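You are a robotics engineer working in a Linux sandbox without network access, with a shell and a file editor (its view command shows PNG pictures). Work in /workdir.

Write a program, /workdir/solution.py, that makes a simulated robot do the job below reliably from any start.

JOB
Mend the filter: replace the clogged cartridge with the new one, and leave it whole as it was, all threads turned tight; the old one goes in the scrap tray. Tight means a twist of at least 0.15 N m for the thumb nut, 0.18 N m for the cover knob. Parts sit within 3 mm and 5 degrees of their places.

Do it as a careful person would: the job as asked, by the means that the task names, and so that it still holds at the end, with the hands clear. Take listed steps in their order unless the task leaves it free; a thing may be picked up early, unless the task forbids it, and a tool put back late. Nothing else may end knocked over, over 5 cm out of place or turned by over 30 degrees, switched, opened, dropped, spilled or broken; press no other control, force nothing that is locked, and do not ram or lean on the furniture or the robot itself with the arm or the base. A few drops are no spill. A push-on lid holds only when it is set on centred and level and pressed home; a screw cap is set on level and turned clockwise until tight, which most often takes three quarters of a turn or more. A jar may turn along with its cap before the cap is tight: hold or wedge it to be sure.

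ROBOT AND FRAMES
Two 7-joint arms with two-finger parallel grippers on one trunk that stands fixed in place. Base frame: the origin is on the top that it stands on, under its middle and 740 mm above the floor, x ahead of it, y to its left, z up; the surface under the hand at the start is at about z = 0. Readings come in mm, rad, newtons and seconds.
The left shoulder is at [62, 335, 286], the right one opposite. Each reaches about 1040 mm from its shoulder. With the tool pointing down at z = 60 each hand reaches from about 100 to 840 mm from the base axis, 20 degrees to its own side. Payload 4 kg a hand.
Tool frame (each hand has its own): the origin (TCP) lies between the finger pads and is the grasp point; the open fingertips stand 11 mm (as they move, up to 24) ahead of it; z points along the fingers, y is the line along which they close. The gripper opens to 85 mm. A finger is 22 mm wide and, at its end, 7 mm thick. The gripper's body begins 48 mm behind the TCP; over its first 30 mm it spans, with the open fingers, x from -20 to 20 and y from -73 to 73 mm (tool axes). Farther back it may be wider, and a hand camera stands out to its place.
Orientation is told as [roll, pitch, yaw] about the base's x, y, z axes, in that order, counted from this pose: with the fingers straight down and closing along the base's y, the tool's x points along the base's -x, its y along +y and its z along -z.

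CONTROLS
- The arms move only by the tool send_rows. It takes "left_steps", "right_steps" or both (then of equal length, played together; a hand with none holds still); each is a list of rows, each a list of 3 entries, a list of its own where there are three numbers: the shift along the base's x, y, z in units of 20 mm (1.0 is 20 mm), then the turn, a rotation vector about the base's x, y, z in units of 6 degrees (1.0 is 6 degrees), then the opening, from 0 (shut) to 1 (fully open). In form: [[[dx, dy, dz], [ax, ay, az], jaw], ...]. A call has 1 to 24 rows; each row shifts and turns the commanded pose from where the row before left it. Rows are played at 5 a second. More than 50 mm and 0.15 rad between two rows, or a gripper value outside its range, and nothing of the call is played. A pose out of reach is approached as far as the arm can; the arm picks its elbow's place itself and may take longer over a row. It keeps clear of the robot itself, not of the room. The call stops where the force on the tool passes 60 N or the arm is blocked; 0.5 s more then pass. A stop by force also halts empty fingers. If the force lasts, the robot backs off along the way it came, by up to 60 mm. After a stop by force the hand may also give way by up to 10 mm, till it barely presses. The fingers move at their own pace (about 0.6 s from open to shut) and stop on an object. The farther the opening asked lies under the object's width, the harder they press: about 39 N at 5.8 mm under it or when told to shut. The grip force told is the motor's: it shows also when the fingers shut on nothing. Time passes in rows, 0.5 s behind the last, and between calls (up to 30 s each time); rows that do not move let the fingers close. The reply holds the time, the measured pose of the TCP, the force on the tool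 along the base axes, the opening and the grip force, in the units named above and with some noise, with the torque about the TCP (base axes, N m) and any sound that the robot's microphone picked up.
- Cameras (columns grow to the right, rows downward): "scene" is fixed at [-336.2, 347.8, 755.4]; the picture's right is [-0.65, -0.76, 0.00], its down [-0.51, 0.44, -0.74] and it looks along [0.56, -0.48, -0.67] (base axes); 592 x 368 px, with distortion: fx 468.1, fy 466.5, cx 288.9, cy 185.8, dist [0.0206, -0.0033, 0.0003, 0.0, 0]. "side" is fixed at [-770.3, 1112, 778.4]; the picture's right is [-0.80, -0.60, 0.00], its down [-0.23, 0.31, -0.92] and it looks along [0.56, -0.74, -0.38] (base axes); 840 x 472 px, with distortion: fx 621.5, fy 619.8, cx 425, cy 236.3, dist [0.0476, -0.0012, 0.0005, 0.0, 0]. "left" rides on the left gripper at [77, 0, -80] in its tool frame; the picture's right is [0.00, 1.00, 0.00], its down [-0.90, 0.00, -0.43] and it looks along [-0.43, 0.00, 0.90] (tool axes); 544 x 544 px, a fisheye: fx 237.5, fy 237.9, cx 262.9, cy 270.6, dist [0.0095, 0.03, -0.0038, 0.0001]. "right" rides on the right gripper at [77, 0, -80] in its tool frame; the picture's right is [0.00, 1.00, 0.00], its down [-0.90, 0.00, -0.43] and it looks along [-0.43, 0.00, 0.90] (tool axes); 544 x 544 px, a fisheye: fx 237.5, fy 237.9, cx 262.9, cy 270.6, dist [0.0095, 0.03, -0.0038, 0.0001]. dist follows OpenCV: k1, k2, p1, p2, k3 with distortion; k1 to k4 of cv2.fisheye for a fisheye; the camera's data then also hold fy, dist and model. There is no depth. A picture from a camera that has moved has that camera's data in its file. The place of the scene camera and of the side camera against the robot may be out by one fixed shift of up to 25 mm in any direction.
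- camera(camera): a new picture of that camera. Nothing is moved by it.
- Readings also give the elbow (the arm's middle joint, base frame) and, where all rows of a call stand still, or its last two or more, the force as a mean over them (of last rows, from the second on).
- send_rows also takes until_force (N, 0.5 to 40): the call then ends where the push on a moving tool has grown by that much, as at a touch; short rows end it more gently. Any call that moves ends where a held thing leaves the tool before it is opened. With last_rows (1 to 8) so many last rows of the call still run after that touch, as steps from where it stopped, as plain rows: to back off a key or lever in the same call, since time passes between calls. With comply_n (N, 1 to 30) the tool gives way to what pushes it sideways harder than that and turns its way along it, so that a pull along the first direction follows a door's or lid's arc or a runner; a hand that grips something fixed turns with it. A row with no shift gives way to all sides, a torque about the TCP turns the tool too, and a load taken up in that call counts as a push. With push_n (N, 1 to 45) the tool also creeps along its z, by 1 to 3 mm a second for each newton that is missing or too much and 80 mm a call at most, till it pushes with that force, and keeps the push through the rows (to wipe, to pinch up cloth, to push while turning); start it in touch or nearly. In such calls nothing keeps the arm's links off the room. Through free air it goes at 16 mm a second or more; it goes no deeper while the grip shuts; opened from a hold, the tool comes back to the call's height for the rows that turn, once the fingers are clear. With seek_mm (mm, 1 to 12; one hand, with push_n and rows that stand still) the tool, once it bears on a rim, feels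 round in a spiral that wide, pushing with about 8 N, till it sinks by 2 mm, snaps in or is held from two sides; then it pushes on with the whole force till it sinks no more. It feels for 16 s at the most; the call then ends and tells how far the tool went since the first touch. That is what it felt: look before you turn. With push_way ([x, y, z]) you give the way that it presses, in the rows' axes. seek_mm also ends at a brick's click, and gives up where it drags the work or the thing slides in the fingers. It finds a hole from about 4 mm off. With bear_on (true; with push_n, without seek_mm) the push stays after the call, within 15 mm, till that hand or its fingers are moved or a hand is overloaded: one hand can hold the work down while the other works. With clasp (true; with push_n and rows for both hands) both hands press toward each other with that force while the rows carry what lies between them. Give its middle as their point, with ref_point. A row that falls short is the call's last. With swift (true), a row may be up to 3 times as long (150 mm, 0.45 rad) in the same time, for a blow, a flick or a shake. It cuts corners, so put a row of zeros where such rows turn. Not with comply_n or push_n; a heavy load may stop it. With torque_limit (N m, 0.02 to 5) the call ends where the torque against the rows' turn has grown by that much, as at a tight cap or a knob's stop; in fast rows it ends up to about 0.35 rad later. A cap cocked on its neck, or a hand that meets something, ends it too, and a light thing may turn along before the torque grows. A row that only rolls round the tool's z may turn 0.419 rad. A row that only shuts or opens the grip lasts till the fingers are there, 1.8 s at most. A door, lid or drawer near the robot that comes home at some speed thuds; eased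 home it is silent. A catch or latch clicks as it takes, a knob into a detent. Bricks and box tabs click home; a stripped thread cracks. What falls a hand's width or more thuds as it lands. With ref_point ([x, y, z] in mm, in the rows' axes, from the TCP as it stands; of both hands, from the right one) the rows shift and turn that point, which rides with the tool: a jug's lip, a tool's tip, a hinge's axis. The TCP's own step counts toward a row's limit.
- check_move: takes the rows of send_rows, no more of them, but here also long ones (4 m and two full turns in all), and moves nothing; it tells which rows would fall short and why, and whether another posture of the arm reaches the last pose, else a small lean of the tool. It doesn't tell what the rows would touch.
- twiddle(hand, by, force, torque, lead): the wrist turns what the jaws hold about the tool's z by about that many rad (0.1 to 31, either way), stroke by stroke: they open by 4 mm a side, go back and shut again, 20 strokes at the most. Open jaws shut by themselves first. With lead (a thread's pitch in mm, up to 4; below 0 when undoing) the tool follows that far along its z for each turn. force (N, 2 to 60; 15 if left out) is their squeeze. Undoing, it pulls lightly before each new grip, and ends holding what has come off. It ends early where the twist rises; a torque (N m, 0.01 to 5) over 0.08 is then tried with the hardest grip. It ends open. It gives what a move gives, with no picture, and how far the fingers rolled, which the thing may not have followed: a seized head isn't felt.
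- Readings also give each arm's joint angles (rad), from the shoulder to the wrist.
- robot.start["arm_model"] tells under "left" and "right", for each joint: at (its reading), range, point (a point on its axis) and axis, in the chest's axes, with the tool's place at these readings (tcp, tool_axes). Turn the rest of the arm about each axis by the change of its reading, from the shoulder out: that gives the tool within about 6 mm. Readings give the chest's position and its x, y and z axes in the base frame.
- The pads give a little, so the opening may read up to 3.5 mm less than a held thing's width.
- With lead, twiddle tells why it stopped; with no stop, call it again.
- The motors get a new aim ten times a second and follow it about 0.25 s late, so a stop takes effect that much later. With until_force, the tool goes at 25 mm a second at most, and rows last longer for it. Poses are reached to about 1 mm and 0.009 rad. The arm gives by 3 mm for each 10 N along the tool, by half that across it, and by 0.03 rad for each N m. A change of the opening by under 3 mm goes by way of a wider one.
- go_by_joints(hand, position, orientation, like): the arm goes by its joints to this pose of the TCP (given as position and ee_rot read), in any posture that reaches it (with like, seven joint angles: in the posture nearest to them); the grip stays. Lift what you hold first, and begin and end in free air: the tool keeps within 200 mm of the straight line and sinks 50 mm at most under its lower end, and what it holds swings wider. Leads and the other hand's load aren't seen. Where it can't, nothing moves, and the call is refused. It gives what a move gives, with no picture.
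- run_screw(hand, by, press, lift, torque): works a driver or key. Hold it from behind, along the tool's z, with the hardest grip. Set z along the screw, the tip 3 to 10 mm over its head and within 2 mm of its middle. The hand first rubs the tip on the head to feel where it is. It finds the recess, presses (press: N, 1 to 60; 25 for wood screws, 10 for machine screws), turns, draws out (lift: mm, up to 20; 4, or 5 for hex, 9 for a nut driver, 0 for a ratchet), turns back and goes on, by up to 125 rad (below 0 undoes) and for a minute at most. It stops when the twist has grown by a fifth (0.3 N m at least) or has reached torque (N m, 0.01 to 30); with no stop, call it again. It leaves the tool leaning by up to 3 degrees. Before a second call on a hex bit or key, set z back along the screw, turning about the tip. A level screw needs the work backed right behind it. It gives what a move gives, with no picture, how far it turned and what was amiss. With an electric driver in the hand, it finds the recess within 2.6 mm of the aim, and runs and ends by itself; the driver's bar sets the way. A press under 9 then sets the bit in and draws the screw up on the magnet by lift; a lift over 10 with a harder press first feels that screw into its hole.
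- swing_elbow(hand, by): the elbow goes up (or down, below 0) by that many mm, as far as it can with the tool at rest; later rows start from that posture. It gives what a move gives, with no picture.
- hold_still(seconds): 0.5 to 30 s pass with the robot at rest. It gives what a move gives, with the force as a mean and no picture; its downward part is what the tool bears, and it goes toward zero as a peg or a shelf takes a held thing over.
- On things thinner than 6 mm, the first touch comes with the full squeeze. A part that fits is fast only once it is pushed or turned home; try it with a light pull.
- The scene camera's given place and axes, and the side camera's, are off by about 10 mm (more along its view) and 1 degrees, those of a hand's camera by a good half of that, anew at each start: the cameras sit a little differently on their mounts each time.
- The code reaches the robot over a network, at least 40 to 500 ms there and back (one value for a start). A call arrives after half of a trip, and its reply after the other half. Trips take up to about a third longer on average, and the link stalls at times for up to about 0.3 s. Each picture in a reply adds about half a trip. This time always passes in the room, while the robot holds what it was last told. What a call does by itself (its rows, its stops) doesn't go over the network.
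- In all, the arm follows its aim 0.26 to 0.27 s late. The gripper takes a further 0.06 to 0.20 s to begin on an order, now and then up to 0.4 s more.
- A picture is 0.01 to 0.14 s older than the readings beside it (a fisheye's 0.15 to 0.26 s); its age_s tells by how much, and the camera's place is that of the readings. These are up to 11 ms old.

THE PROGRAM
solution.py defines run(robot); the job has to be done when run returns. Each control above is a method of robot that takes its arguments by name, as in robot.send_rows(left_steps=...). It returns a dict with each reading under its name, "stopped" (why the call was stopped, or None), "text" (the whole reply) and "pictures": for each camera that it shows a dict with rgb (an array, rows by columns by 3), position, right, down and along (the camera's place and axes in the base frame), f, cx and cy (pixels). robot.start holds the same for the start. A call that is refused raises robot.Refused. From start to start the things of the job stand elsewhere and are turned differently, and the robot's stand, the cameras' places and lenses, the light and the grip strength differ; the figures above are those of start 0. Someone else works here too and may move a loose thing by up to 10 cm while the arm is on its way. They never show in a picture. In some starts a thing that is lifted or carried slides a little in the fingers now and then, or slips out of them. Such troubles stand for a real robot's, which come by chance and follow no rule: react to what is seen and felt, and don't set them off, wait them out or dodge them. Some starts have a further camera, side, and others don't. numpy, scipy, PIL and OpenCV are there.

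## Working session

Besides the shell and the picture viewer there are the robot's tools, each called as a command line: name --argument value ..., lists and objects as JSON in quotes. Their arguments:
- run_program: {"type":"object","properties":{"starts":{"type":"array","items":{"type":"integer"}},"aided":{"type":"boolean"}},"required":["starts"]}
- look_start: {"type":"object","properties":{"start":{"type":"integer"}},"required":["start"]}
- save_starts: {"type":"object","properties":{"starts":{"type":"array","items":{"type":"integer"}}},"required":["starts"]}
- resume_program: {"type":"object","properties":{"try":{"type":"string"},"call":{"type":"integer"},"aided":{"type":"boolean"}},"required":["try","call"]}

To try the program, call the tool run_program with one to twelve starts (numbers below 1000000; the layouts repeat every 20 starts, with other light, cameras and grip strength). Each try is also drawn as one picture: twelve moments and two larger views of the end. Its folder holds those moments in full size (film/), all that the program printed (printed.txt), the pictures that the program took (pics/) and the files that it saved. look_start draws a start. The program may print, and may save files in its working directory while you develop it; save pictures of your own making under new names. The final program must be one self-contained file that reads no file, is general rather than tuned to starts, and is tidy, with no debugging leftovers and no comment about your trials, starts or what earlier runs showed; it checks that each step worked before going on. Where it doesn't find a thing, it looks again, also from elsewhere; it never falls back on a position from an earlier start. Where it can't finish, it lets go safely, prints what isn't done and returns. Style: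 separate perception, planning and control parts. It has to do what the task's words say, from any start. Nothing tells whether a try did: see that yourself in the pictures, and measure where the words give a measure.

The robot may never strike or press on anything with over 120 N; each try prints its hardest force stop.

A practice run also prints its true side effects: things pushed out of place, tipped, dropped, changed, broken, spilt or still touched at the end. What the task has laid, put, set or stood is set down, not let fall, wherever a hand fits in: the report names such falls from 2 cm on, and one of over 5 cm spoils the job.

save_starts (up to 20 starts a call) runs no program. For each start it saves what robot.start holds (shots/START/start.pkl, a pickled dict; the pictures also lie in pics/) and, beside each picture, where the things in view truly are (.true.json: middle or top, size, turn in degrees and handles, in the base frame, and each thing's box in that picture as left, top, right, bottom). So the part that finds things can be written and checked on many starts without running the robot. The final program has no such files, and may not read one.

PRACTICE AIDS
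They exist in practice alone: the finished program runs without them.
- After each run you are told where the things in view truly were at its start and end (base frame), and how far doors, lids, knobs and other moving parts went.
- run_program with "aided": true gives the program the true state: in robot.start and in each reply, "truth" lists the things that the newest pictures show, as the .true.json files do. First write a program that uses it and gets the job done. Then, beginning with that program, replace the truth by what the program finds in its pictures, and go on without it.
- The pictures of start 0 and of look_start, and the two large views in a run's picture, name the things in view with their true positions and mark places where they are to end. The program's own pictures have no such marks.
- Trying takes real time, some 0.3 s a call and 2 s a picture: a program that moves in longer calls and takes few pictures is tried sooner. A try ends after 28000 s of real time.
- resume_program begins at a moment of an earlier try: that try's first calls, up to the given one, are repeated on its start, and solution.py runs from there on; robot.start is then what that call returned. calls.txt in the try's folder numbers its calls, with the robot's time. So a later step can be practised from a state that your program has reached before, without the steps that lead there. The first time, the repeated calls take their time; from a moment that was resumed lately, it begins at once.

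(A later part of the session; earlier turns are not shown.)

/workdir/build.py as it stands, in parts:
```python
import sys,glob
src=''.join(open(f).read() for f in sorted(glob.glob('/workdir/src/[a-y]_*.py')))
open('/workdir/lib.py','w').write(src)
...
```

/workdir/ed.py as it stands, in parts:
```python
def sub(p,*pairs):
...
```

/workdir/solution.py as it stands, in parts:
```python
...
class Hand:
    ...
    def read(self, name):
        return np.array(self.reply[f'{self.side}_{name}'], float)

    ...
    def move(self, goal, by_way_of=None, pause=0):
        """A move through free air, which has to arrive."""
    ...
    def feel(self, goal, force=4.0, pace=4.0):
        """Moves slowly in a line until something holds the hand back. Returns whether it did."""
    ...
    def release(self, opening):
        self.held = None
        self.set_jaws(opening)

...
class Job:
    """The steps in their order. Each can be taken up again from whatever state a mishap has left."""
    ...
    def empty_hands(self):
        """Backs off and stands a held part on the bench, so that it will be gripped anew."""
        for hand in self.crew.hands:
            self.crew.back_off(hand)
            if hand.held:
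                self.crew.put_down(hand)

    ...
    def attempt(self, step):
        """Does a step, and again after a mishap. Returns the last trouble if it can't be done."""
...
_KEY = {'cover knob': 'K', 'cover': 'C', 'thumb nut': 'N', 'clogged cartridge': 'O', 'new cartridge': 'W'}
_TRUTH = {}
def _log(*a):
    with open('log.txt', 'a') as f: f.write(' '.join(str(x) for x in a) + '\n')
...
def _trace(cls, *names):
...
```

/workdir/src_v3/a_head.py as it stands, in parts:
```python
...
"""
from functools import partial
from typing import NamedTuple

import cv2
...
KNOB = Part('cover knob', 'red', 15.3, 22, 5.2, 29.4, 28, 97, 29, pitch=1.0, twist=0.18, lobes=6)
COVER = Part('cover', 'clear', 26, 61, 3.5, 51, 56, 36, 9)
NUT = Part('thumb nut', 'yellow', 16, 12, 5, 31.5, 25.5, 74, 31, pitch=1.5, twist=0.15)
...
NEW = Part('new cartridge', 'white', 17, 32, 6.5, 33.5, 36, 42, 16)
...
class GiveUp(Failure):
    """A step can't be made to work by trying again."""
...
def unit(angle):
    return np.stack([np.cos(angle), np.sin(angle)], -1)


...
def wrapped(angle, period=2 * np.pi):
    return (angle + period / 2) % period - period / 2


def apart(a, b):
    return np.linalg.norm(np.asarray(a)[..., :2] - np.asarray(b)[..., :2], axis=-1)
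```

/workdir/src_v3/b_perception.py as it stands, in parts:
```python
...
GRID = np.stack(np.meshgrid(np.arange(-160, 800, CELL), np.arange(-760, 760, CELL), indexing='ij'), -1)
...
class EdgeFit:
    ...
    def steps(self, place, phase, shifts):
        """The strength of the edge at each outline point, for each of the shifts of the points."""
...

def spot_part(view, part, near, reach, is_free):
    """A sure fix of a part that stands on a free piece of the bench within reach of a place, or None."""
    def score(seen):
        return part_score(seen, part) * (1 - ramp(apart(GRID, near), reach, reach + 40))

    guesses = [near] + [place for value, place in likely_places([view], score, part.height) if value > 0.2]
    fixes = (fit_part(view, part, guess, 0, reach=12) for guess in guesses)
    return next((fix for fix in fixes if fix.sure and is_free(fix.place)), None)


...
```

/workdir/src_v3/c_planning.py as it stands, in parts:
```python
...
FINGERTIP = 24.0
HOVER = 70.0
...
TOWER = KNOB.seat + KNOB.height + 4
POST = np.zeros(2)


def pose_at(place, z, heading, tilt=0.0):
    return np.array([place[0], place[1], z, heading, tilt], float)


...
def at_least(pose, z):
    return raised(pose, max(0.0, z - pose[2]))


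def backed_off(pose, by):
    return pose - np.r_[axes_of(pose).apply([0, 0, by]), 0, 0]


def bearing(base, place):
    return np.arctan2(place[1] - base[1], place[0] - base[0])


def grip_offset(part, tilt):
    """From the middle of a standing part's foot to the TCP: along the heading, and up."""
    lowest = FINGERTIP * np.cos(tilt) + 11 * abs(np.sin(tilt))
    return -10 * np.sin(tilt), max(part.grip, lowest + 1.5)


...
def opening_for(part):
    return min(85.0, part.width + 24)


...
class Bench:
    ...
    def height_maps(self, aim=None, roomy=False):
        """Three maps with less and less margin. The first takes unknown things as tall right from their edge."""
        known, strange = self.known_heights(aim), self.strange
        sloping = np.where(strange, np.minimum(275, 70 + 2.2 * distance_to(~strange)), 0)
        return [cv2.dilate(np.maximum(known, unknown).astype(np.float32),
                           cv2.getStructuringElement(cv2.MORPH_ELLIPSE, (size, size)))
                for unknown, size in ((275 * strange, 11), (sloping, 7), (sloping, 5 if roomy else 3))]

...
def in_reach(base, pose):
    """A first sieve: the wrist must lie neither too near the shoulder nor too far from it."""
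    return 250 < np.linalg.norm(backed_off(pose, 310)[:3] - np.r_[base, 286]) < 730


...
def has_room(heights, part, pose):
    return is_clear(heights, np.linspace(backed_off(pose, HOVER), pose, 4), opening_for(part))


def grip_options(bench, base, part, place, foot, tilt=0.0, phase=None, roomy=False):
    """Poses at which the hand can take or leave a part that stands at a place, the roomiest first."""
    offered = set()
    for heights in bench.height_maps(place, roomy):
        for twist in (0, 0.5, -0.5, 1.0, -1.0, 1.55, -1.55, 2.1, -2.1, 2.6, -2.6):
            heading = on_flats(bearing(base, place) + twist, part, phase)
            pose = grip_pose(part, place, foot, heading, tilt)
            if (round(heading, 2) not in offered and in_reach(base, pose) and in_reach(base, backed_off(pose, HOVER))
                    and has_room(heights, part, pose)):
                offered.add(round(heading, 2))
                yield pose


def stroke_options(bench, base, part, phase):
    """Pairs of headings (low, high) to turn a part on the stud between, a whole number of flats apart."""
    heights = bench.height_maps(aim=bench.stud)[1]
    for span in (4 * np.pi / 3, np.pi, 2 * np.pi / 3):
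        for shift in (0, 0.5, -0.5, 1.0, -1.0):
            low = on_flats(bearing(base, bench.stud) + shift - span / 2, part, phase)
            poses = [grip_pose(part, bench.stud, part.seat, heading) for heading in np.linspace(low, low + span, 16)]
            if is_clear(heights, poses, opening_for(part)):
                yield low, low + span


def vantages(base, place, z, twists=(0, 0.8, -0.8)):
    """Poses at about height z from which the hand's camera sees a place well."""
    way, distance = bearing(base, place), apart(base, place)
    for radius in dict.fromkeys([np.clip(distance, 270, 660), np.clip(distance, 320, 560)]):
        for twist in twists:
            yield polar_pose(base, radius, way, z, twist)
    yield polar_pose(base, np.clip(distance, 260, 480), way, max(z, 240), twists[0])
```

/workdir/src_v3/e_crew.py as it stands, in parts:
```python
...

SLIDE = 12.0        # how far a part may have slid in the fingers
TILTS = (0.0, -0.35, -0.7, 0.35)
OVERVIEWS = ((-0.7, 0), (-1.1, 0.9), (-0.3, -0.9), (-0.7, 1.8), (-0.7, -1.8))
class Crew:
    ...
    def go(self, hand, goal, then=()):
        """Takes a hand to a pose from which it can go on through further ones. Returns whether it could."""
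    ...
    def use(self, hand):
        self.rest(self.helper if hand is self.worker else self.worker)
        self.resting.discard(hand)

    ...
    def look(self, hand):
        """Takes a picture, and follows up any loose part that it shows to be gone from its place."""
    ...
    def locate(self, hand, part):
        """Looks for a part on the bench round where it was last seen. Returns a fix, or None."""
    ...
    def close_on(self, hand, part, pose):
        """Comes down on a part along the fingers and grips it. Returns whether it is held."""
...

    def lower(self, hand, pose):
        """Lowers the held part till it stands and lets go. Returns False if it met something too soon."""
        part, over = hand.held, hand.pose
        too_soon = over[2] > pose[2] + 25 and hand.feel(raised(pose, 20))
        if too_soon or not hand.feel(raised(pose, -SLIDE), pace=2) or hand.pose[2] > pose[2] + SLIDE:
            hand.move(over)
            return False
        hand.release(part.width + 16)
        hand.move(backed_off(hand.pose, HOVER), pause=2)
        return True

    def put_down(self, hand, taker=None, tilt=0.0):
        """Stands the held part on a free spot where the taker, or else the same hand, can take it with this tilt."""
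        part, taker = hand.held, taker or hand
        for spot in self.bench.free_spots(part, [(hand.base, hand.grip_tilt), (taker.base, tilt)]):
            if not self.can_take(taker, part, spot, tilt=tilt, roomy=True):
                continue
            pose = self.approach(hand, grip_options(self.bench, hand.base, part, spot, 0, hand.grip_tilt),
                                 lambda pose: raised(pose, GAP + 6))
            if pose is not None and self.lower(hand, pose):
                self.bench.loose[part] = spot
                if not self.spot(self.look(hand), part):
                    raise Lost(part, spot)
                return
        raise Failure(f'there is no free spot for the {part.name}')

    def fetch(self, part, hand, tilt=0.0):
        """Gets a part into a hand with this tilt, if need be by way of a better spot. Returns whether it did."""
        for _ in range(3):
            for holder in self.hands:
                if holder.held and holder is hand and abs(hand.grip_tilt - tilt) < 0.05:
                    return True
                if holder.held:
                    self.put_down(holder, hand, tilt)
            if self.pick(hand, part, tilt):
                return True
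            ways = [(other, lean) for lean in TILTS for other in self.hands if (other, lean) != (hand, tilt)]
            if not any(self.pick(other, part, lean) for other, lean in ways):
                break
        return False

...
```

```bash
cd /workdir
cat ed.py; python3 - <<'E'
from ed import sub
sub('b_perception.py',('def spot_part(','''class Posture(NamedTuple):
    """How a part lies: its middle, and the way from its foot to its top."""
    centre: np.ndarray
    axis: np.ndarray


def spot_part('''))
sub('c_planning.py',
('POST = np.zeros(2)\n','''POST = np.zeros(2)
TWISTS = (0, 0.5, -0.5, 1.0, -1.0, 1.55, -1.55, 2.1, -2.1, 2.6, -2.6)
TILT_RANGE = (-0.7, 1.0)
'''),
('''def grip_offset(part, tilt):
    """From the middle of a standing part's foot to the TCP: along the heading, and up."""
    lowest = FINGERTIP * np.cos(tilt) + 11 * abs(np.sin(tilt))
    return -10 * np.sin(tilt), max(part.grip, lowest + 1.5)
''','''def lowest_tcp(tilt):
    """The height of the TCP at which the fingers just clear the bench."""
    return FINGERTIP * np.cos(tilt) + 11 * abs(np.sin(tilt)) + 1.5


def grip_offset(part, tilt):
    """From the middle of a standing part's foot to the TCP: along the heading, and up."""
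    return -10 * np.sin(tilt), max(part.grip, lowest_tcp(tilt))
'''),
('for twist in (0, 0.5, -0.5, 1.0, -1.0, 1.55, -1.55, 2.1, -2.1, 2.6, -2.6):','for twist in TWISTS:'),
('def stroke_options(','''def tumble_options(bench, base, part, posture):
    """Ways to take a fallen part, as (cost, pose, the tilt that brings it as near upright as the bench allows)."""
    centre, axis = posture
    way = bearing(base, centre)
    twists = wrapped(bearing((0, 0), axis) - way + np.array([0, np.pi])) if abs(axis[2]) < 0.95 else TWISTS
    felt_out = (apart(GRID, centre) < 45) & (apart(GRID, bench.stud) > 22)
    maps = [np.where(felt_out, 0, heights) for heights in bench.height_maps(aim=centre)]
    for twist, tilt in product(twists, (-0.65, -0.35, 0.0, 0.35, 0.65, 0.9)):
        ahead = max(14.0, (lowest_tcp(tilt) - centre[2]) / np.cos(tilt))
        pose = backed_off(np.r_[centre, way + twist, tilt], ahead)
        lean = np.arctan2(axis[:2] @ unit(pose[3]), axis[2])
        lean = lean if abs(lean) < 2.8 else np.copysign(np.pi, -tilt - 0.01)
        upright = np.clip(tilt + lean, *TILT_RANGE)
        tightness = [rank for rank, heights in enumerate(maps) if has_room(heights, part, pose)]
        if tightness and ahead < FINGERTIP and in_reach(base, pose) and in_reach(base, backed_off(pose, HOVER)):
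            left = max(abs(tilt + lean - upright), 0.2)
            yield left + 0.15 * tightness[0] + 0.05 * (abs(twist) + abs(tilt)), pose, upright


def stroke_options('''))
sub('a_head.py',('from functools import partial\n','from functools import partial\nfrom itertools import product\n'))
sub('e_crew.py',
('SLIDE = 12.0        # how far a part may have slid in the fingers\n','SLIDE = 12.0        # how far a part may have slid in the fingers and still be fit to put on\n'),
(('    def lower(self','    def put_down('),'''    def lower(self, hand, pose):
        """Lowers the held part till it stands and lets go. Returns False if it met something too soon."""
        part, over = hand.held, hand.pose
        highest = pose[2] + FINGERTIP + part.height - part.grip
        too_soon = over[2] > highest + 5 and hand.feel(at_least(pose, highest))
        if too_soon or not hand.feel(pose_at(pose, max(pose[2] - 25, 15), *pose[3:]), pace=2):
            hand.move(over)
            return False
        hand.release(part.width + 16)
        hand.move(backed_off(hand.pose, HOVER), pause=2)
        return True

'''),
('    def fetch(self','''    def tumble(self, part, posture):
        """Takes up a fallen part and sets it down in the open, turned as far towards upright as one grip allows."""
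        ways = [(*way, hand) for hand in self.hands for way in tumble_options(self.bench, hand.base, part, posture)]
        for _, pose, upright, hand in sorted(ways, key=lambda way: way[0] + 0.1 * (way[3] in self.resting)):
            self.use(hand)
            hand.opening = opening_for(part)
            if self.go(hand, backed_off(pose, HOVER), then=[pose]) and self.close_on(hand, part, pose):
                del self.bench.loose[part]
                hand.grip_tilt = upright
                hand.move(backed_off(hand.pose, 30))
                self.put_down(hand, tilt=-0.65)
                return
        raise GiveUp(f'the {part.name} lies where no hand gets at it')

    def fetch(self'''))
E
cat > src/x1.py <<'E'
_trace(Crew, 'tumble')
def _views(crew, part, tag):
    place = crew.bench.loose[part]
    hand = next(h for h in crew.hands if h not in crew.resting)
    hand.opening = 85
    _log('# VIEWS', tag, part.name, 'heading', hand.pose[3])
    for z, twists in ((130, (0, 0.8, -0.8)), (110, (1.9, 1.4, 0.8)), (110, (-1.9, -1.4, -0.8))):
        if any(crew.go(hand, pose) for pose in vantages(hand.base, place, z + part.height, twists)):
            crew.look(hand)
            t = _TRUTH.get(_KEY[part.name]); _log('# TRUTH', tag, t)
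            if t: place = np.array(t['centre'][:2])
    crew.bench.loose[part] = place
    return np.array(t['centre'])
def _run(robot):
    job = Job(robot); crew = job.crew
    for name, step in job.steps[:4]:
        assert not job.attempt(step)
    for part in (KNOB, NEW, COVER, NUT):
        try:
            hand = min(crew.hands, key=lambda h: abs(apart(h.base, crew.bench.loose[part]) - 450))
            crew.use(hand); crew.locate(hand, part)
            c = _views(crew, part, 'upright')
            c[:2] = crew.locate(hand, part).place
            axis = np.array([0, 0, -1.0])
            for tag in ('lying', 'inverted'):
                try: crew.tumble(part, Posture(c, axis))
                except Lost as e: _log('# not spotted'); crew.bench.loose[part] = e.place
                hand = next(h for h in crew.hands if h not in crew.resting)
                axis = np.r_[unit(hand.pose[3]) * np.sign(hand.grip_tilt), 0]
                _log('# AXIS foot-to-top is', -axis)
                c = _views(crew, part, tag)
        except Failure as e:
            _log('# gave up', e); job.empty_hands()
    for name, step in job.steps[4:]:
        if job.attempt(step): break
    job.attempt(job.withdraw)
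E
sed -i "s/\[a-y\]_\*.py/[a-w]_*.py/" build.py; python3 build.py dev x1 && python3 -c "import ast;ast.parse(open('solution.py').read())"; ls src
```

```text
def sub(p,*pairs):
    p='/workdir/src/'+p;s=open(p).read()
    for a,b in pairs:
        if isinstance(a,tuple):
            i=s.index(a[0]);j=s.index(a[1],i) if a[1] else len(s);s=s[:i]+b+s[j:]
        else:
            assert s.count(a)==1,(a,s.count(a));s=s.replace(a,b)
    open(p,'w').write(s)
a_head.py
b_perception.py
c_planning.py
d_control.py
dev.py
e_crew.py
f_job.py
x1.py
```

```bash
cd /workdir && cat > t13.py <<'E'
import sys,numpy as np,mock,lib as S
from multiprocessing import Pool
def run(robot):
    job=S.Job(robot);crew=job.crew;out=[]
    for name,step in job.steps[:4]: assert not job.attempt(step)
    for part in (S.KNOB,S.NEW,S.COVER,S.NUT):
        for axis in ([0,0,-1],[1,0,0],[0,1,0],[-.7,-.7,0]):
            axis=np.array(axis,float);p=np.r_[crew.bench.loose[part],part.height/2 if axis[2] else part.radius]
            ways=sorted([(*w,h.side) for h in crew.hands for w in S.tumble_options(crew.bench,h.base,part,S.Posture(p,axis))],key=lambda w:w[0])
            out.append('%s%d:'%(part.name[:3],len(ways))+('%.2f(%.2f>%.2f)'%(ways[0][0],ways[0][1][4],ways[0][2]) if ways else ''))
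    robot.notes=[];print(' '.join(out),flush=True)
S.run=run
if __name__=='__main__':
    with Pool(2,maxtasksperchild=1) as P:
        for r in P.imap(mock.one,[int(x) for x in sys.argv[1:]]):print(r[:300],flush=True)
E
OMP_NUM_THREADS=1 python3 t13.py 20 21 22 23
```

```text
cov72:1.67(-0.65>1.00) cov6:0.61(0.00>1.00) cov23:0.57(-0.65>0.92) cov12:0.64(0.00>1.00) new34:1.78(-0.65>1.00) new9:0.46(-0.35>1.00) new5:0.85(0.35>-0.70) new6:0.92(0.00>1.00) cov57:1.60(-0.65>1.00) cov10:0.41(-0.65>0.92) cov10:0.43(-0.35>1.00) cov4:0.44(-0.35>1.00) thu62:1.81(-0.35>1.00) thu16:0.43(-0.65>0.92) thu15:0.26(-0.65>0.92) thu16:0.85(0.35>-0.70)
20 ok [] t=385 calls=210 pics=22 maxz=125 high=3 cpu=19 
cov27:1.66(0.90>-0.70) cov11:0.58(-0.35>1.00) cov8:0.55(-0.35>1.00) cov2:0.70(0.00>1.00) new6:1.90(-0.65>1.00) new0: new4:0.46(-0.65>0.92) new0: cov63:1.60(-0.65>1.00) cov12:0.78(0.00>1.00) cov14:0.25(-0.65>0.92) cov12:0.56(0.35>-0.70) thu32:1.86(-0.35>1.00) thu12:0.60(-0.35>1.00) thu2:0.58(0.00>1.00) thu7:0.84(0.00>1.00)
21 ok [] t=388 calls=212 pics=22 maxz=125 high=2 cpu=20 
cov36:1.57(-0.65>1.00) cov9:0.92(0.35>-0.70) cov10:0.88(0.00>1.00) cov4:0.84(0.00>1.00) new33:1.55(-0.65>1.00) new4:0.91(0.00>1.00) new10:1.27(0.35>1.00) new0: cov77:1.85(-0.65>1.00) cov10:0.42(-0.35>1.00) cov11:0.57(-0.35>1.00) cov15:0.63(-0.35>1.00) thu61:1.81(-0.35>1.00) thu18:0.59(-0.65>0.92) thu11:0.86(0.35>-0.70) thu15:0.30(-0.65>0.92)
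22 ok [] t=388 calls=210 pics=22 maxz=125 high=2 cpu=21 
cov77:1.52(-0.65>1.00) cov13:0.58(-0.35>1.00) cov12:0.27(-0.65>0.92) cov16:0.45(-0.35>1.00) new25:1.60(-0.65>1.00) new6:0.96(0.00>-0.70) new3:0.56(0.65>-0.70) new0: cov84:1.70(-0.65>1.00) cov10:0.75(0.00>1.00) cov14:0.42(0.90>-0.67) cov13:0.64(0.00>1.00) thu13:1.83(-0.35>1.00) thu0: thu9:0.26(-0.35>1.00) thu0:
23 ok [] t=392 calls=212 pics=22 maxz=125 high=2 cpu=20 
```

run_program --starts '[64,68,70,72]' --aided true

```text
start 64: the program ran to its end; ended at 1866 s after 877 calls; force stops 1, the hardest at 66 N; side effects: none; picture: runs/023_start64/film.png
truly, at the start (base frame, mm): new cartridge middle [124.0, 190.0, 16.0], turned 108.0 degrees; filter cover middle [297.0, 240.0, 67.0], turned -135.0 degrees; thumb nut middle [297.0, 240.0, 80.0], turned -135.0 degrees; cover knob middle [297.0, 240.0, 108.0], turned -135.0 degrees; clogged cartridge middle [297.0, 240.0, 58.0], turned -135.0 degrees; vac scrap top [391.0, 473.0, 4.0], turned -127.0 degrees; filter leaflet middle [539.0, 102.0, 133.0], turned -155.0 degrees; scrap tray middle [391.0, 473.0, 18.0], turned -127.0 degrees
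truly, at the end (base frame, mm): new cartridge middle [297.0, 240.0, 58.0], turned -49.0 degrees; filter cover middle [215.0, 39.0, 26.0], turned 86.0 degrees; thumb nut middle [206.0, 148.0, 6.0], turned -17.0 degrees; cover knob middle [65.0, 134.0, 15.0], turned 60.0 degrees; clogged cartridge middle [389.0, 474.0, 20.0], turned -148.0 degrees; vac scrap top [391.0, 473.0, 4.0], turned -127.0 degrees
returned at t=1866 calls=877 pics=99 cpu=83; 266:the right hand did not get where it was sent (out of reach); 538:the left hand did not get where it was sent (stopped in row 23 (left hand): the force on the tool passed its limit at 66 N (the readings are from after the stop); the commanded pose is now the measured one); 602:the thread of the thumb nut does not catch; 647:the thread of the thumb nut does not catch; 689:the thread of the thumb nut does not catch; 733:the thread of the thumb nut does not catch

start 68: the program ran to its end; ended at 1715 s after 1197 calls; force stops 0; side effects: none; picture: runs/023_start68/film.png
truly, at the start (base frame, mm): new cartridge middle [32.0, -86.0, 16.0], turned 107.0 degrees; filter cover middle [190.0, 30.0, 67.0], turned -90.0 degrees; thumb nut middle [190.0, 30.0, 80.0], turned -90.0 degrees; cover knob middle [190.0, 30.0, 108.0], turned -90.0 degrees; clogged cartridge middle [190.0, 30.0, 58.0], turned -90.0 degrees; vac scrap top [251.0, 268.0, 4.0], turned -95.0 degrees; filter leaflet middle [545.0, -45.0, 133.0], turned -108.0 degrees; thread sealant tin middle [605.0, 490.0, 38.0], turned -76.0 degrees; scrap tray middle [251.0, 268.0, 18.0], turned -95.0 degrees
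truly, at the end (base frame, mm): 
returned at t=1715 calls=1197 pics=189 cpu=125; 442:the cover was lost; 578:the right hand did not get where it was sent (out of reach); 725:the thumb nut was lost; 789:the thumb nut was lost; 849:the thumb nut was lost; 912:the thumb nut was lost

start 70: the program ran to its end; ended at 1616 s after 974 calls; force stops 0; side effects: none; picture: runs/023_start70/film.png
truly, at the start (base frame, mm): new cartridge middle [299.0, 73.0, 16.0], turned 175.0 degrees; filter cover middle [190.0, 80.0, 67.0], turned -90.0 degrees; thumb nut middle [190.0, 80.0, 80.0], turned -90.0 degrees; cover knob middle [190.0, 80.0, 108.0], turned -90.0 degrees; clogged cartridge middle [190.0, 80.0, 58.0], turned -90.0 degrees; vac scrap top [192.0, 317.0, 4.0], turned -74.0 degrees; filter leaflet middle [506.0, 145.0, 133.0], turned -70.0 degrees; thread sealant tin middle [605.0, 540.0, 38.0], turned -76.0 degrees; scrap tray middle [192.0, 317.0, 18.0], turned -74.0 degrees
truly, at the end (base frame, mm): new cartridge middle [190.0, 79.0, 58.0], turned 9.0 degrees; filter cover middle [361.0, -58.0, 26.0], turned 91.0 degrees; thumb nut middle [85.0, 133.0, 16.0], turned -36.0 degrees; cover knob middle [257.0, -99.0, 11.0], turned 31.0 degrees; clogged cartridge middle [193.0, 316.0, 20.0], turned -142.0 degrees; vac scrap top [192.0, 317.0, 4.0], turned -74.0 degrees
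returned at t=1616 calls=974 pics=162 cpu=105; 433:the cover was lost; 473:the right hand did not get where it was sent (out of reach); 608:the thumb nut was lost; 672:the thumb nut was lost; 736:the thumb nut was lost; 799:the thumb nut was lost

start 72: the program ran to its end; ended at 928 s after 551 calls; force stops 0; side effects: none; picture: runs/023_start72/film.png
truly, at the start (base frame, mm): new cartridge middle [267.0, -226.0, 16.0], turned 36.0 degrees; filter cover middle [190.0, -170.0, 67.0], turned -90.0 degrees; thumb nut middle [190.0, -170.0, 80.0], turned -90.0 degrees; cover knob middle [190.0, -170.0, 108.0], turned -90.0 degrees; clogged cartridge middle [190.0, -170.0, 58.0], turned -90.0 degrees; vac scrap top [188.0, 78.0, 4.0], turned -69.0 degrees; filter leaflet middle [529.0, -306.0, 133.0], turned -98.0 degrees; scrap tray middle [188.0, 78.0, 18.0], turned -69.0 degrees
truly, at the end (base frame, mm): new cartridge middle [323.0, -165.0, 16.0], turned -45.0 degrees; filter cover middle [295.0, -67.0, 31.0], turned -155.0 degrees; thumb nut middle [152.0, -52.0, 6.0], turned 57.0 degrees; cover knob middle [359.0, -41.0, 15.0], turned 69.0 degrees; clogged cartridge middle [190.0, -170.0, 58.0], turned -90.0 degrees; vac scrap top [188.0, 78.0, 4.0], turned -69.0 degrees
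EXC t=925 call 549; Refused('it found no way there; nothing moved'); 266:the left hand did not get where it was sent (out of reach)
```

```bash
cd /workdir && cat lv.py; for s in 64 68 70 72; do echo == $s; awk '/VIEWS upright cover knob/{f=1} f' runs/023_start$s/log.txt | grep -E "^# (tumble|TRUTH|AXIS|gave|not|!!!|screw_on|scrap)" | sed -E "s/'name': //; s/'size': \[[^]]*\], //; s/Posture\(centre=array//; s/axis=array//" | awk '!seen[$0]++' | cut -c1-150 | head -42; done
```

```text
"""lv.py run_start [from to] [mode]: compact log. mode s=summary (default), a=all"""
import sys,re,glob
f=glob.glob(f'/workdir/runs/{sys.argv[1]}*/log.txt')[0]
a,b=(int(sys.argv[2]),int(sys.argv[3])) if len(sys.argv)>3 else (0,10**6)
mode=sys.argv[4] if len(sys.argv)>4 else 's'
n=0;study=False
for l in open(f):
    l=l.rstrip()
    m=re.match(r'  (\d+) ',l)
    if m:n=int(m.group(1))
    if not a<=n<=b:continue
    if l.startswith('# ') and not l.startswith('#  '):study=l.startswith('# study_knob') and '->' not in l
    if mode=='s':
        if study or l.startswith(('#  stud','# plan_s')) or (m and ' PIC ' in l) or ('is_held_back' in l and 'STOP' in l):continue
        if m and not re.search(r'STOP|NO|REFU|\||sound|thud',l):continue
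    l=re.sub(r'STOP row (\d+) \(\w+ hand\): (the )?(\w+ \w+).*?( \| |$)',r'STOP\1 \3 ',l)
    if 'q' not in mode:l=re.sub(r' q [-\d.,]+','',l)
    l=re.sub(r' r [-\d.]+,[-\d.]+,',' y',l) if 'r' not in mode else l
    l=l.replace('until_force','uf').replace('torque_limit','tl').replace('clogged cartridge','OLD').replace('new cartridge','NEW').replace('cover knob','KNOB').replace('thumb nut','NUT').replace('guess-off','d').replace('truefoot','tf').replace(' ph 0','')
    print(l.strip()[:190])
== 64
# TRUTH upright {'cover knob', 'centre': [208.0, 148.0, 11.0], 'yaw': -75.0, 'tilt': 0, 'foot_top_z': [0.0, 22.0]}
# tumble cover knob ([208.88, 147.7 ,  11.  ]), ([ 0.,  0., -1.])) 
# !!! TROUBLE the right hand did not get where it was sent (out of reach)
# gave up the right hand did not get where it was sent (out of reach)
# TRUTH upright {'new cartridge', 'centre': [124.0, 190.0, 16.0], 'yaw': 108.0, 'tilt': 0, 'foot_top_z': [0.0, 32.0]}
# tumble new cartridge ([125.04, 190.83,  16.  ]), ([ 0.,  0., -1.])) 
# AXIS foot-to-top is [-0.98  0.19 -0.  ]
# TRUTH lying {'new cartridge', 'centre': [162.0, 129.0, 17.0], 'yaw': -103.0, 'tilt': 90, 'foot_top_z': [-3.0, 37.0]}
# tumble new cartridge ([162., 129.,  17.]), ([ 0.98, -0.19,  0.  ])) 
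# TRUTH inverted {'new cartridge', 'centre': [150.0, 138.0, 16.0], 'yaw': -83.0, 'tilt': 180, 'foot_top_z': [0.0, 32.0]}
# TRUTH upright {'filter cover', 'centre': [196.0, 64.0, 31.0], 'yaw': -131.0, 'tilt': 0, 'foot_top_z': [0.0, 61.0]}
# tumble cover ([197.37,  64.49,  31.  ]), ([ 0.,  0., -1.])) 
# AXIS foot-to-top is [-0.94  0.34 -0.  ]
# TRUTH lying {'filter cover', 'centre': [241.0, 117.0, 26.0], 'yaw': 70.0, 'tilt': 90, 'foot_top_z': [-4.0, 57.0]}
# tumble cover ([241., 117.,  26.]), ([ 0.94, -0.34,  0.  ])) 
# AXIS foot-to-top is [-0.94  0.35 -0.  ]
# TRUTH inverted {'filter cover', 'centre': [233.0, 55.0, 26.0], 'yaw': 65.0, 'tilt': 90, 'foot_top_z': [-3.0, 55.0]}
# TRUTH upright {'thumb nut', 'centre': [232.0, -16.0, 6.0], 'yaw': 136.0, 'tilt': 0, 'foot_top_z': [0.0, 12.0]}
# tumble thumb nut ([232.41, -15.93,   6.  ]), ([ 0.,  0., -1.])) 
# AXIS foot-to-top is [-0.55  0.83 -0.  ]
# TRUTH lying {'thumb nut', 'centre': [535.0, 331.0, 16.0], 'yaw': -146.0, 'tilt': 90, 'foot_top_z': [-4.0, 36.0]}
# tumble thumb nut ([535., 331.,  16.]), ([ 0.55, -0.83,  0.  ])) 
# TRUTH inverted {'thumb nut', 'centre': [533.0, 333.0, 6.0], 'yaw': -84.0, 'tilt': 180, 'foot_top_z': [0.0, 12.0]}
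# scrap clogged cartridge 
# !!! TROUBLE the left hand did not get where it was sent (stopped in row 23 (left hand): the force on the tool passed its limit at 66 N (the readings
# screw_on thumb nut 
# !!! TROUBLE the thread of the thumb nut does not catch
== 68
# TRUTH upright {'cover knob', 'centre': [320.0, 27.0, 11.0], 'yaw': -5.0, 'tilt': 0, 'foot_top_z': [0.0, 22.0]}
# tumble cover knob ([318.92,  26.95,  11.  ]), ([ 0.,  0., -1.])) 
# AXIS foot-to-top is [-0.99  0.1  -0.  ]
# TRUTH lying {'cover knob', 'centre': [129.0, 143.0, 15.0], 'yaw': -96.0, 'tilt': 90, 'foot_top_z': [-7.0, 37.0]}
# tumble cover knob ([129., 143.,  15.]), ([ 0.99, -0.1 ,  0.  ])) 
# TRUTH inverted {'cover knob', 'centre': [126.0, 143.0, 11.0], 'yaw': -125.0, 'tilt': 180, 'foot_top_z': [0.0, 22.0]}
# TRUTH upright {'new cartridge', 'centre': [32.0, -86.0, 16.0], 'yaw': 107.0, 'tilt': 0, 'foot_top_z': [0.0, 32.0]}
# tumble new cartridge ([ 31.88, -86.88,  16.  ]), ([ 0.,  0., -1.])) 
# AXIS foot-to-top is [-0.98 -0.21 -0.  ]
# TRUTH lying {'new cartridge', 'centre': [174.0, -131.0, 17.0], 'yaw': 102.0, 'tilt': 90, 'foot_top_z': [-7.0, 41.0]}
# tumble new cartridge ([ 174., -131.,   17.]), ([0.98, 0.21, 0.  ])) 
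# TRUTH inverted {'new cartridge', 'centre': [166.0, -131.0, 16.0], 'yaw': 71.0, 'tilt': 180, 'foot_top_z': [0.0, 32.0]}
# TRUTH upright {'filter cover', 'centre': [248.0, -88.0, 31.0], 'yaw': -79.0, 'tilt': 0, 'foot_top_z': [0.0, 61.0]}
# tumble cover ([248.92, -88.81,  31.  ]), ([ 0.,  0., -1.])) 
# !!! TROUBLE the cover was lost
# not spotted
# AXIS foot-to-top is [ 0.55  0.84 -0.  ]
# TRUTH lying {'filter cover', 'centre': [250.0, -109.0, 26.0], 'yaw': 147.0, 'tilt': 90, 'foot_top_z': [-4.0, 56.0]}
# tumble cover ([ 250., -109.,   26.]), ([-0.55, -0.84,  0.  ])) 
# TRUTH inverted {'filter cover', 'centre': [258.0, -100.0, 31.0], 'yaw': 66.0, 'tilt': 180, 'foot_top_z': [0.0, 61.0]}
# TRUTH upright {'thumb nut', 'centre': [292.0, 113.0, 6.0], 'yaw': 19.0, 'tilt': 0, 'foot_top_z': [0.0, 12.0]}
# tumble thumb nut ([291.6 , 113.03,   6.  ]), ([ 0.,  0., -1.])) 
# AXIS foot-to-top is [-0.45  0.89 -0.  ]
# !!! TROUBLE the right hand did not get where it was sent (out of reach)
# gave up the right hand did not get where it was sent (out of reach)
# scrap clogged cartridge 
# !!! TROUBLE the thumb nut was lost
== 70
# TRUTH upright {'cover knob', 'centre': [192.0, -47.0, 11.0], 'yaw': 92.0, 'tilt': 0, 'foot_top_z': [0.0, 22.0]}
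# tumble cover knob ([192.54, -45.79,  11.  ]), ([ 0.,  0., -1.])) 
# AXIS foot-to-top is [-0.91 -0.41 -0.  ]
# TRUTH lying {'cover knob', 'centre': [264.0, -86.0, 15.0], 'yaw': -146.0, 'tilt': 90, 'foot_top_z': [0.0, 29.0]}
# tumble cover knob ([264., -86.,  15.]), ([0.91, 0.41, 0.  ])) 
# TRUTH inverted {'cover knob', 'centre': [257.0, -99.0, 11.0], 'yaw': 31.0, 'tilt': 180, 'foot_top_z': [0.0, 22.0]}
# TRUTH upright {'new cartridge', 'centre': [299.0, 73.0, 16.0], 'yaw': 175.0, 'tilt': 0, 'foot_top_z': [0.0, 32.0]}
# tumble new cartridge ([299.96,  73.68,  16.  ]), ([ 0.,  0., -1.])) 
# AXIS foot-to-top is [-0.97 -0.23 -0.  ]
# TRUTH lying {'new cartridge', 'centre': [178.0, -127.0, 17.0], 'yaw': -77.0, 'tilt': 90, 'foot_top_z': [-4.0, 38.0]}
# tumble new cartridge ([ 178., -127.,   17.]), ([0.97, 0.23, 0.  ])) 
# AXIS foot-to-top is [-0.98 -0.22 -0.  ]
# TRUTH inverted {'new cartridge', 'centre': [177.0, -124.0, 16.0], 'yaw': -2.0, 'tilt': 180, 'foot_top_z': [0.0, 32.0]}
# TRUTH upright {'filter cover', 'centre': [281.0, -12.0, 31.0], 'yaw': -50.0, 'tilt': 0, 'foot_top_z': [0.0, 61.0]}
# tumble cover ([281.87, -11.27,  31.  ]), ([ 0.,  0., -1.])) 
# AXIS foot-to-top is [-1.   -0.04 -0.  ]
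# TRUTH lying {'filter cover', 'centre': [341.0, -53.0, 26.0], 'yaw': 92.0, 'tilt': 90, 'foot_top_z': [-5.0, 58.0]}
# tumble cover ([341., -53.,  26.]), ([1.  , 0.04, 0.  ])) 
# !!! TROUBLE the cover was lost
# not spotted
# TRUTH inverted {'filter cover', 'centre': [361.0, -58.0, 26.0], 'yaw': 91.0, 'tilt': 90, 'foot_top_z': [-5.0, 57.0]}
# TRUTH upright {'thumb nut', 'centre': [260.0, 198.0, 6.0], 'yaw': 25.0, 'tilt': 0, 'foot_top_z': [0.0, 12.0]}
# tumble thumb nut ([260.73, 200.17,   6.  ]), ([ 0.,  0., -1.])) 
# !!! TROUBLE the right hand did not get where it was sent (out of reach)
# gave up the right hand did not get where it was sent (out of reach)
# scrap clogged cartridge 
# !!! TROUBLE the thumb nut was lost
== 72
# TRUTH upright {'cover knob', 'centre': [320.0, -160.0, 11.0], 'yaw': 57.0, 'tilt': 0, 'foot_top_z': [0.0, 22.0]}
# tumble cover knob ([ 319.62, -159.61,   11.  ]), ([ 0.,  0., -1.])) 
# !!! TROUBLE the left hand did not get where it was sent (out of reach)
# gave up the left hand did not get where it was sent (out of reach)
# TRUTH upright {'new cartridge', 'centre': [267.0, -226.0, 16.0], 'yaw': 36.0, 'tilt': 0, 'foot_top_z': [0.0, 32.0]}
# tumble new cartridge ([ 266.34, -225.56,   16.  ]), ([ 0.,  0., -1.])) 
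# AXIS foot-to-top is [-0.39  0.92 -0.  ]
# TRUTH lying {'new cartridge', 'centre': [341.0, 43.0, 16.0], 'yaw': 23.0, 'tilt': 90, 'foot_top_z': [-4.0, 37.0]}
# tumble new cartridge ([341.,  43.,  16.]), ([ 0.39, -0.92,  0.  ])) 
# AXIS foot-to-top is [ 0.49  0.87 -0.  ]
# TRUTH inverted {'new cartridge', 'centre': [323.0, -165.0, 16.0], 'yaw': -45.0, 'tilt': 180, 'foot_top_z': [0.0, 32.0]}
# TRUTH upright {'filter cover', 'centre': [248.0, -53.0, 31.0], 'yaw': -107.0, 'tilt': 0, 'foot_top_z': [0.0, 61.0]}
# tumble cover ([247.71, -51.86,  31.  ]), ([ 0.,  0., -1.])) 
# TRUTH lying {'filter cover', 'centre': [271.0, -92.0, 26.0], 'yaw': 150.0, 'tilt': 90, 'foot_top_z': [-10.0, 63.0]}
# tumble cover ([271., -92.,  26.]), ([-0.49, -0.87,  0.  ])) 
# TRUTH inverted {'filter cover', 'centre': [295.0, -67.0, 31.0], 'yaw': -155.0, 'tilt': 180, 'foot_top_z': [0.0, 61.0]}
# TRUTH upright {'thumb nut', 'centre': [152.0, -52.0, 6.0], 'yaw': 57.0, 'tilt': 0, 'foot_top_z': [0.0, 12.0]}
# tumble thumb nut ([151.53, -51.81,   6.  ]), ([ 0.,  0., -1.])) 
```

```bash
cd /workdir && python3 lv.py 023_start64 250 275 aqr | cut -c1-230; echo; python3 lv.py 023_start64 510 542 aqr | cut -c1-230
```

```text
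250 t484 R set_jaws<grip 1 p 196.6,151.1,26.9 r -0.002,-0.647,-0.319 F -0.1,-0.1,-0.1 Tz 0.0 w 34.0 q 1.4,1.1,-0.5,1.5,1.1,1.3,0.5,143,24,495
251 t485 R move<tumble 2 p 179.1,156.0,50.9 r -0.002,-0.647,-0.319 F 0.1,0.3,0.4 Tz 0.0 w 34.0 q 1.4,1.0,-0.6,1.5,1.0,1.4,0.5,136,22,504
# put_down right {'tilt': -0.65}
252 check NO right hand would fall short: row 7, 8, 9, 10, 11, 12 (row 7: the arm would meet the robot's body; short by 3.0 mm and 0.035 rad; another posture of the arm reaches the last pose
253 check NO right hand would fall short: row 8, 9, 10, 11, 12, 13 (row 8: the arm would meet the robot's body; short by 2.0 mm and 0.052 rad; another posture of the arm reaches the last pos
254 check NO right hand would fall short: row 9, 10, 11, 12, 13, 14 (row 9: the arm would meet the robot's body; short by 12.0 mm and 0.314 rad; another posture of the arm reaches the last p
255 check NO right hand would fall short: row 10, 11, 12, 13, 14 (row 10: the arm would meet the robot's body; short by 17.0 mm and 0.489 rad; another posture of the arm reaches the last pos
256 check NO right hand would fall short: row 9, 10, 11, 12, 13, 14, 15 (row 9: the arm would meet the robot's body; short by 10.0 mm and 0.262 rad; another posture of the arm reaches the la
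257 check NO right hand would fall short: row 10, 11, 12, 13, 14, 15 (row 10: the arm would meet the robot's body; short by 3.0 mm and 0.035 rad; another posture of the arm reaches the last 
258 check NO right hand would fall short: row 11, 12, 13, 14, 15, 16 (row 11: the arm would meet the robot's body; short by 2.0 mm and 0.07 rad; another posture of the arm reaches the last p
259 check NO right hand would fall short: row 10, 11, 12, 13, 14, 15 (row 10: the arm would meet the robot's body; short by 13.0 mm and 0.419 rad; another posture of the arm reaches the last
261 t489 R move<go 2 p 180.5,156.5,94.2 r -0.002,-0.647,-0.319 F 0.2,0.5,-0.7 Tz -0.01 w 34.0 q 1.4,1.0,-0.6,1.4,1.0,1.4,0.5,137,4,531
262 t495 R move<go 24 p 87.0,148.8,78.0 r -0.003,0.543,-2.727 F -0.3,0.9,-1.0 Tz -0.01 w 34.0 q 1.7,0.7,-0.1,1.9,1.0,0.8,-2.3,18,-64,613
263 t498 R move<go 10 p 51.0,143.2,47.6 r 0.002,1.000,2.616 F -0.4,0.3,-0.3 Tz -0.01 w 34.0 q 1.8,1.3,-0.4,1.0,0.8,1.9,-2.8,-24,68,395
264 t502 R feel<lower 18 uf=4.0 p 50.2,144.4,26.9 r 0.002,1.000,2.616 F 0.5,0.0,1.2 Tz 0.0 w 34.0 q 1.8,1.3,-0.4,0.9,0.8,1.9,-2.8,-27,72,379 STOP14 force on
265 t503 R set_jaws<release 1 p 50.2,144.4,26.8 r 0.002,1.000,2.616 F 0.1,0.0,0.3 Tz 0.04 w 45.6 q 1.8,1.3,-0.4,0.9,0.8,1.9,-2.8,-27,72,379
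266 t505 R move<lower 4 p 17.0,165.8,50.4 r 0.004,1.000,2.618 F -0.1,0.6,0.1 Tz -0.02 w 45.6 q 1.8,1.4,-0.6,0.7,1.0,2.0,-2.7,-32,74,353
# !!! TROUBLE the right hand did not get where it was sent (out of reach)
# gave up the right hand did not get where it was sent (out of reach)
267 t506 R set_jaws<release 1 p 16.8,165.9,50.7 r 0.002,1.000,2.616 F -0.1,0.1,-0.1 Tz 0.01 w 61.5 q 1.8,1.4,-0.6,0.7,1.0,2.0,-2.7,-32,74,353
268 t507 R feel<back_off 24 uf=10 p 16.9,165.9,53.1 r 0.002,1.000,2.618 F -0.5,-0.5,0.3 Tz -0.03 w 61.5 q 1.8,1.4,-0.6,0.7,1.0,2.0,-2.7,-32,74,358
270 t512 R move<go 18 p 127.3,176.9,152.3 r -0.002,0.004,-1.707 F -0.0,0.0,0.8 Tz -0.02 w 61.5 q 0.8,1.1,-1.4,1.5,1.1,1.5,-0.8,319,-68,488
271 PIC right W124,190,16 C196,64,31 N232,-16,6/y136 K65,134,15/t90/y60 O297,240,58 T391,473,4/y-127
fit NEW foot 0.0 at 125.1,190.8 d -2.9,10.8 e 0.78 c 1.00  err 1.1,0.8 tf 0
# VIEWS upright NEW heading 1.4384630986566593
273 t514 R move<go 3 p 127.6,188.6,220.4 r -0.003,0.002,-1.700 F 0.0,-0.4,0.1 Tz -0.05 w 85.1 q 0.8,1.0,-1.4,1.3,1.0,1.6,-0.7,302,-76,518
274 t516 R move<go 4 p 125.8,188.0,163.8 r 0.000,0.002,-1.700 F 0.3,0.2,-0.5 Tz 0.02 w 85.1 q 0.8,1.1,-1.4,1.4,1.1,1.5,-0.8,312,-65,491
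275 PIC right W124,190,16 C196,64,31 N232,-16,6/y136 K65,134,15/t90/y60 O297,240,58 T391,473,4/y-127
# TRUTH upright {'name': 'NEW', 'centre': [124.0, 190.0, 16.0], 'size': [34.0, 34.0, 32.0], 'yaw': 108.0, 'tilt': 0, 'foot_top_z': [0.0, 32.0]}

510 t922 R set_jaws<grip 1 p 150.0,139.4,36.0 r 0.000,0.000,-1.759 F -0.2,0.1,0.1 Tz 0.02 w 33.4 q 1.2,0.8,-0.3,1.7,0.4,0.7,-0.3,184,-62,586
511 t923 R move<pick 1 p 150.5,139.3,56.8 r 0.000,0.001,-1.759 F 0.2,1.0,-0.5 Tz -0.01 w 33.4 q 1.1,0.7,-0.4,1.7,0.4,0.7,-0.3,184,-72,596
# pick -> True
# fetch -> True
# set_on NEW
513 t926 R move<go 11 p 296.5,241.7,161.0 r 0.002,-0.002,-1.962 F 0.6,0.4,0.1 Tz 0.03 w 33.4 q 1.0,0.9,-0.3,1.0,0.3,1.3,-0.1,233,-53,552
# slide_on NEW 42
514 t927 R true_up<slide_on 2 p 298.2,239.9,161.2 r 0.002,-0.002,-1.971 F -0.1,-0.2,0.0 Tz -0.02 w 33.4 q 1.0,0.9,-0.3,1.0,0.3,1.3,-0.2,230,-52,557
515 t933 R feel<bears_over 24 uf=4 p 298.1,240.6,117.7 r 0.000,0.004,-1.970 F -0.4,1.4,3.1 Tz -0.01 w 33.4 q 1.0,0.9,-0.3,1.1,0.3,1.2,-0.2,237,-49,542
516 t937 R feel<bears_over 24 uf=4 p 297.9,240.8,85.0 r 0.000,0.002,-1.969 F -1.5,1.4,-0.4 Tz -0.02 w 33.4 q 1.0,1.0,-0.3,1.1,0.3,1.1,-0.2,240,-38,529 STOP18 force on
517 t939 R feel<bears_over 11 uf=6 p 297.8,240.6,77.9 r 0.000,0.002,-1.969 F -0.4,0.6,0.9 Tz 0.0 w 33.4 q 1.0,1.0,-0.3,1.1,0.3,1.1,-0.2,242,-34,528 STOP8 force on
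518 t940 R set_jaws<release 1 p 298.8,240.0,77.8 r 0.000,0.002,-1.969 F -0.2,0.4,0.1 Tz -0.01 w 49.7 q 1.0,1.0,-0.3,1.1,0.3,1.1,-0.2,241,-38,528
# feel_foot NEW
519 t941 R move<feel_foot 1 p 297.3,237.7,122.0 r 0.000,0.004,-1.969 F 0.2,0.6,-0.2 Tz 0.0 w 49.7 q 1.0,0.9,-0.3,1.1,0.3,1.2,-0.2,237,-50,546
520 t942 R set_jaws<feel_foot 1 p 297.3,237.9,121.3 r 0.000,0.004,-1.969 F -0.2,-0.0,0.2 Tz -0.02 w 20.0 q 1.0,0.9,-0.3,1.1,0.3,1.2,-0.2,239,-49,545
521 t946 R feel<feel_foot 16 uf=4.0 p 298.2,240.0,98.1 r 0.000,0.002,-1.969 F -1.2,0.1,1.4 Tz -0.01 w 20.0 q 1.0,0.9,-0.3,1.1,0.3,1.1,-0.2,239,-43,536 STOP16 force on
522 t947 R move<feel_foot 1 p 297.1,240.2,122.6 r 0.000,0.005,-1.969 F -1.0,-0.4,-0.3 Tz -0.01 w 20.0 q 1.0,0.9,-0.3,1.1,0.3,1.2,-0.2,235,-47,545
# feel_foot -> 42.099999999999994
# fetch NUT right
# pick right NUT 0.0
# pick -> False
# pick left NUT 0.0
524 t948 R move<go 1 p 297.6,241.1,155.7 r 0.000,0.005,-1.969 F 0.4,1.0,0.2 Tz 0.0 w 20.0 q 1.0,0.9,-0.3,1.0,0.3,1.3,-0.2,230,-54,556
525 t953 R move<go 21 p 267.8,-255.3,429.6 r 0.000,0.003,-2.791 F -0.4,-0.4,0.9 Tz -0.01 w 20.0 q 0.3,-0.2,-0.1,1.7,-0.0,1.7,0.0,-32,-357,697
526 t954 R reposture<rest  p 267.2,-254.8,429.5 r 0.000,0.003,-2.791 F 0.4,-0.5,-0.1 Tz -0.01 w 20.0 q 0.3,-0.2,0.0,1.7,0.0,1.7,0.0,-26,-365,695
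528 t960 L move<go 20 p 533.3,332.3,130.2 r -0.002,-0.003,-3.135 F 0.8,-0.1,0.1 Tz 0.01 w 55.6 q -0.2,0.6,-0.3,1.7,0.2,0.9,-0.2,292,377,633
529 PIC left W297,240,58/t180 C233,55,26/t90 N533,333,6/t180/y-84 K65,134,15/t90/y60 O389,474,20 T391,473,4/y-127
fit NUT foot 0.0 at 534.4,333.7 d 1.4,0.7 ph 60 e 0.82 c 1.00  err 1.4,0.7 tf 0
531 t962 L move<go 3 p 535.1,332.7,95.1 r -0.002,-0.001,-3.135 F 0.4,0.1,-1.1 Tz 0.0 w 55.6 q -0.2,0.7,-0.2,1.7,0.2,0.8,-0.2,311,375,622
532 PIC left W297,240,58/t180 C233,55,26/t90 N533,333,6/t180/y-84 K65,134,15/t90/y60 O389,474,20 T391,473,4/y-127
fit NUT foot 0.0 at 534.4,333.7 d -0.1,0.0 ph 60 e 0.82 c 1.00  err 1.4,0.7 tf 0
533 t963 L move<close_on 1 p 534.5,331.4,69.3 r -0.002,-0.003,-3.135 F 0.7,-0.1,0.8 Tz -0.01 w 55.6 q -0.1,0.7,-0.2,1.7,0.2,0.7,-0.2,326,376,606
534 t966 L feel<close_on 13 uf=4.0 p 533.8,333.1,25.2 r -0.002,-0.003,-3.135 F 0.7,0.2,0.3 Tz -0.02 w 55.6 q -0.1,0.8,-0.2,1.7,0.2,0.6,-0.2,350,375,588
535 t968 L set_jaws<grip 1 p 534.2,332.9,24.9 r -0.002,-0.001,-3.135 F 0.1,-0.1,-0.1 Tz -0.03 w 31.6 q -0.1,0.8,-0.2,1.7,0.2,0.6,-0.2,350,375,588
536 t968 L move<pick 1 p 535.0,333.0,44.7 r -0.002,-0.001,-3.135 F 0.6,-0.5,0.4 Tz -0.03 w 31.6 q -0.2,0.7,-0.2,1.7,0.2,0.7,-0.2,341,381,597
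# pick -> True
# put_down left right 0.0
538 t974 L move<go 24 p 243.9,48.7,75.5 r 0.019,0.063,2.157 F -0.5,-0.2,5.5 Tz 0.04 w 31.9 q 0.6,0.5,-0.5,2.2,0.5,0.4,-0.5,225,222,660 STOP23 force on
# !!! TROUBLE the left hand did not get where it was sent (stopped in row 23 (left hand): the force on the tool passed its limit at 66 N (the readings are from after the stop); the commanded
# recover
539 t980 L feel<back_off 24 uf=10 p 244.5,50.2,167.5 r -0.005,0.063,2.156 F 0.3,-0.4,-0.2 Tz 0.01 w 31.9 q 0.5,0.3,-0.6,2.1,0.3,0.8,-0.3,168,283,692  stops so far: 1, the hardest at 66 N
540 t981 L feel<back_off 4 uf=10 p 244.4,50.2,181.3 r -0.005,0.063,2.156 F 0.5,-0.2,0.1 Tz 0.01 w 31.9 q 0.4,0.3,-0.7,2.1,0.2,0.8,-0.2,158,292,694  stops so far: 1, the hardest at 66 N
# put_down left
542 t986 L move<go 20 p 411.1,313.3,44.4 r -0.012,-0.003,3.089 F 0.3,0.1,-0.1 Tz -0.01 w 31.9 q -0.1,0.6,-0.2,2.2,0.3,0.4,-0.3,288,360,639  stops so far: 1, the hardest at 66 N
```

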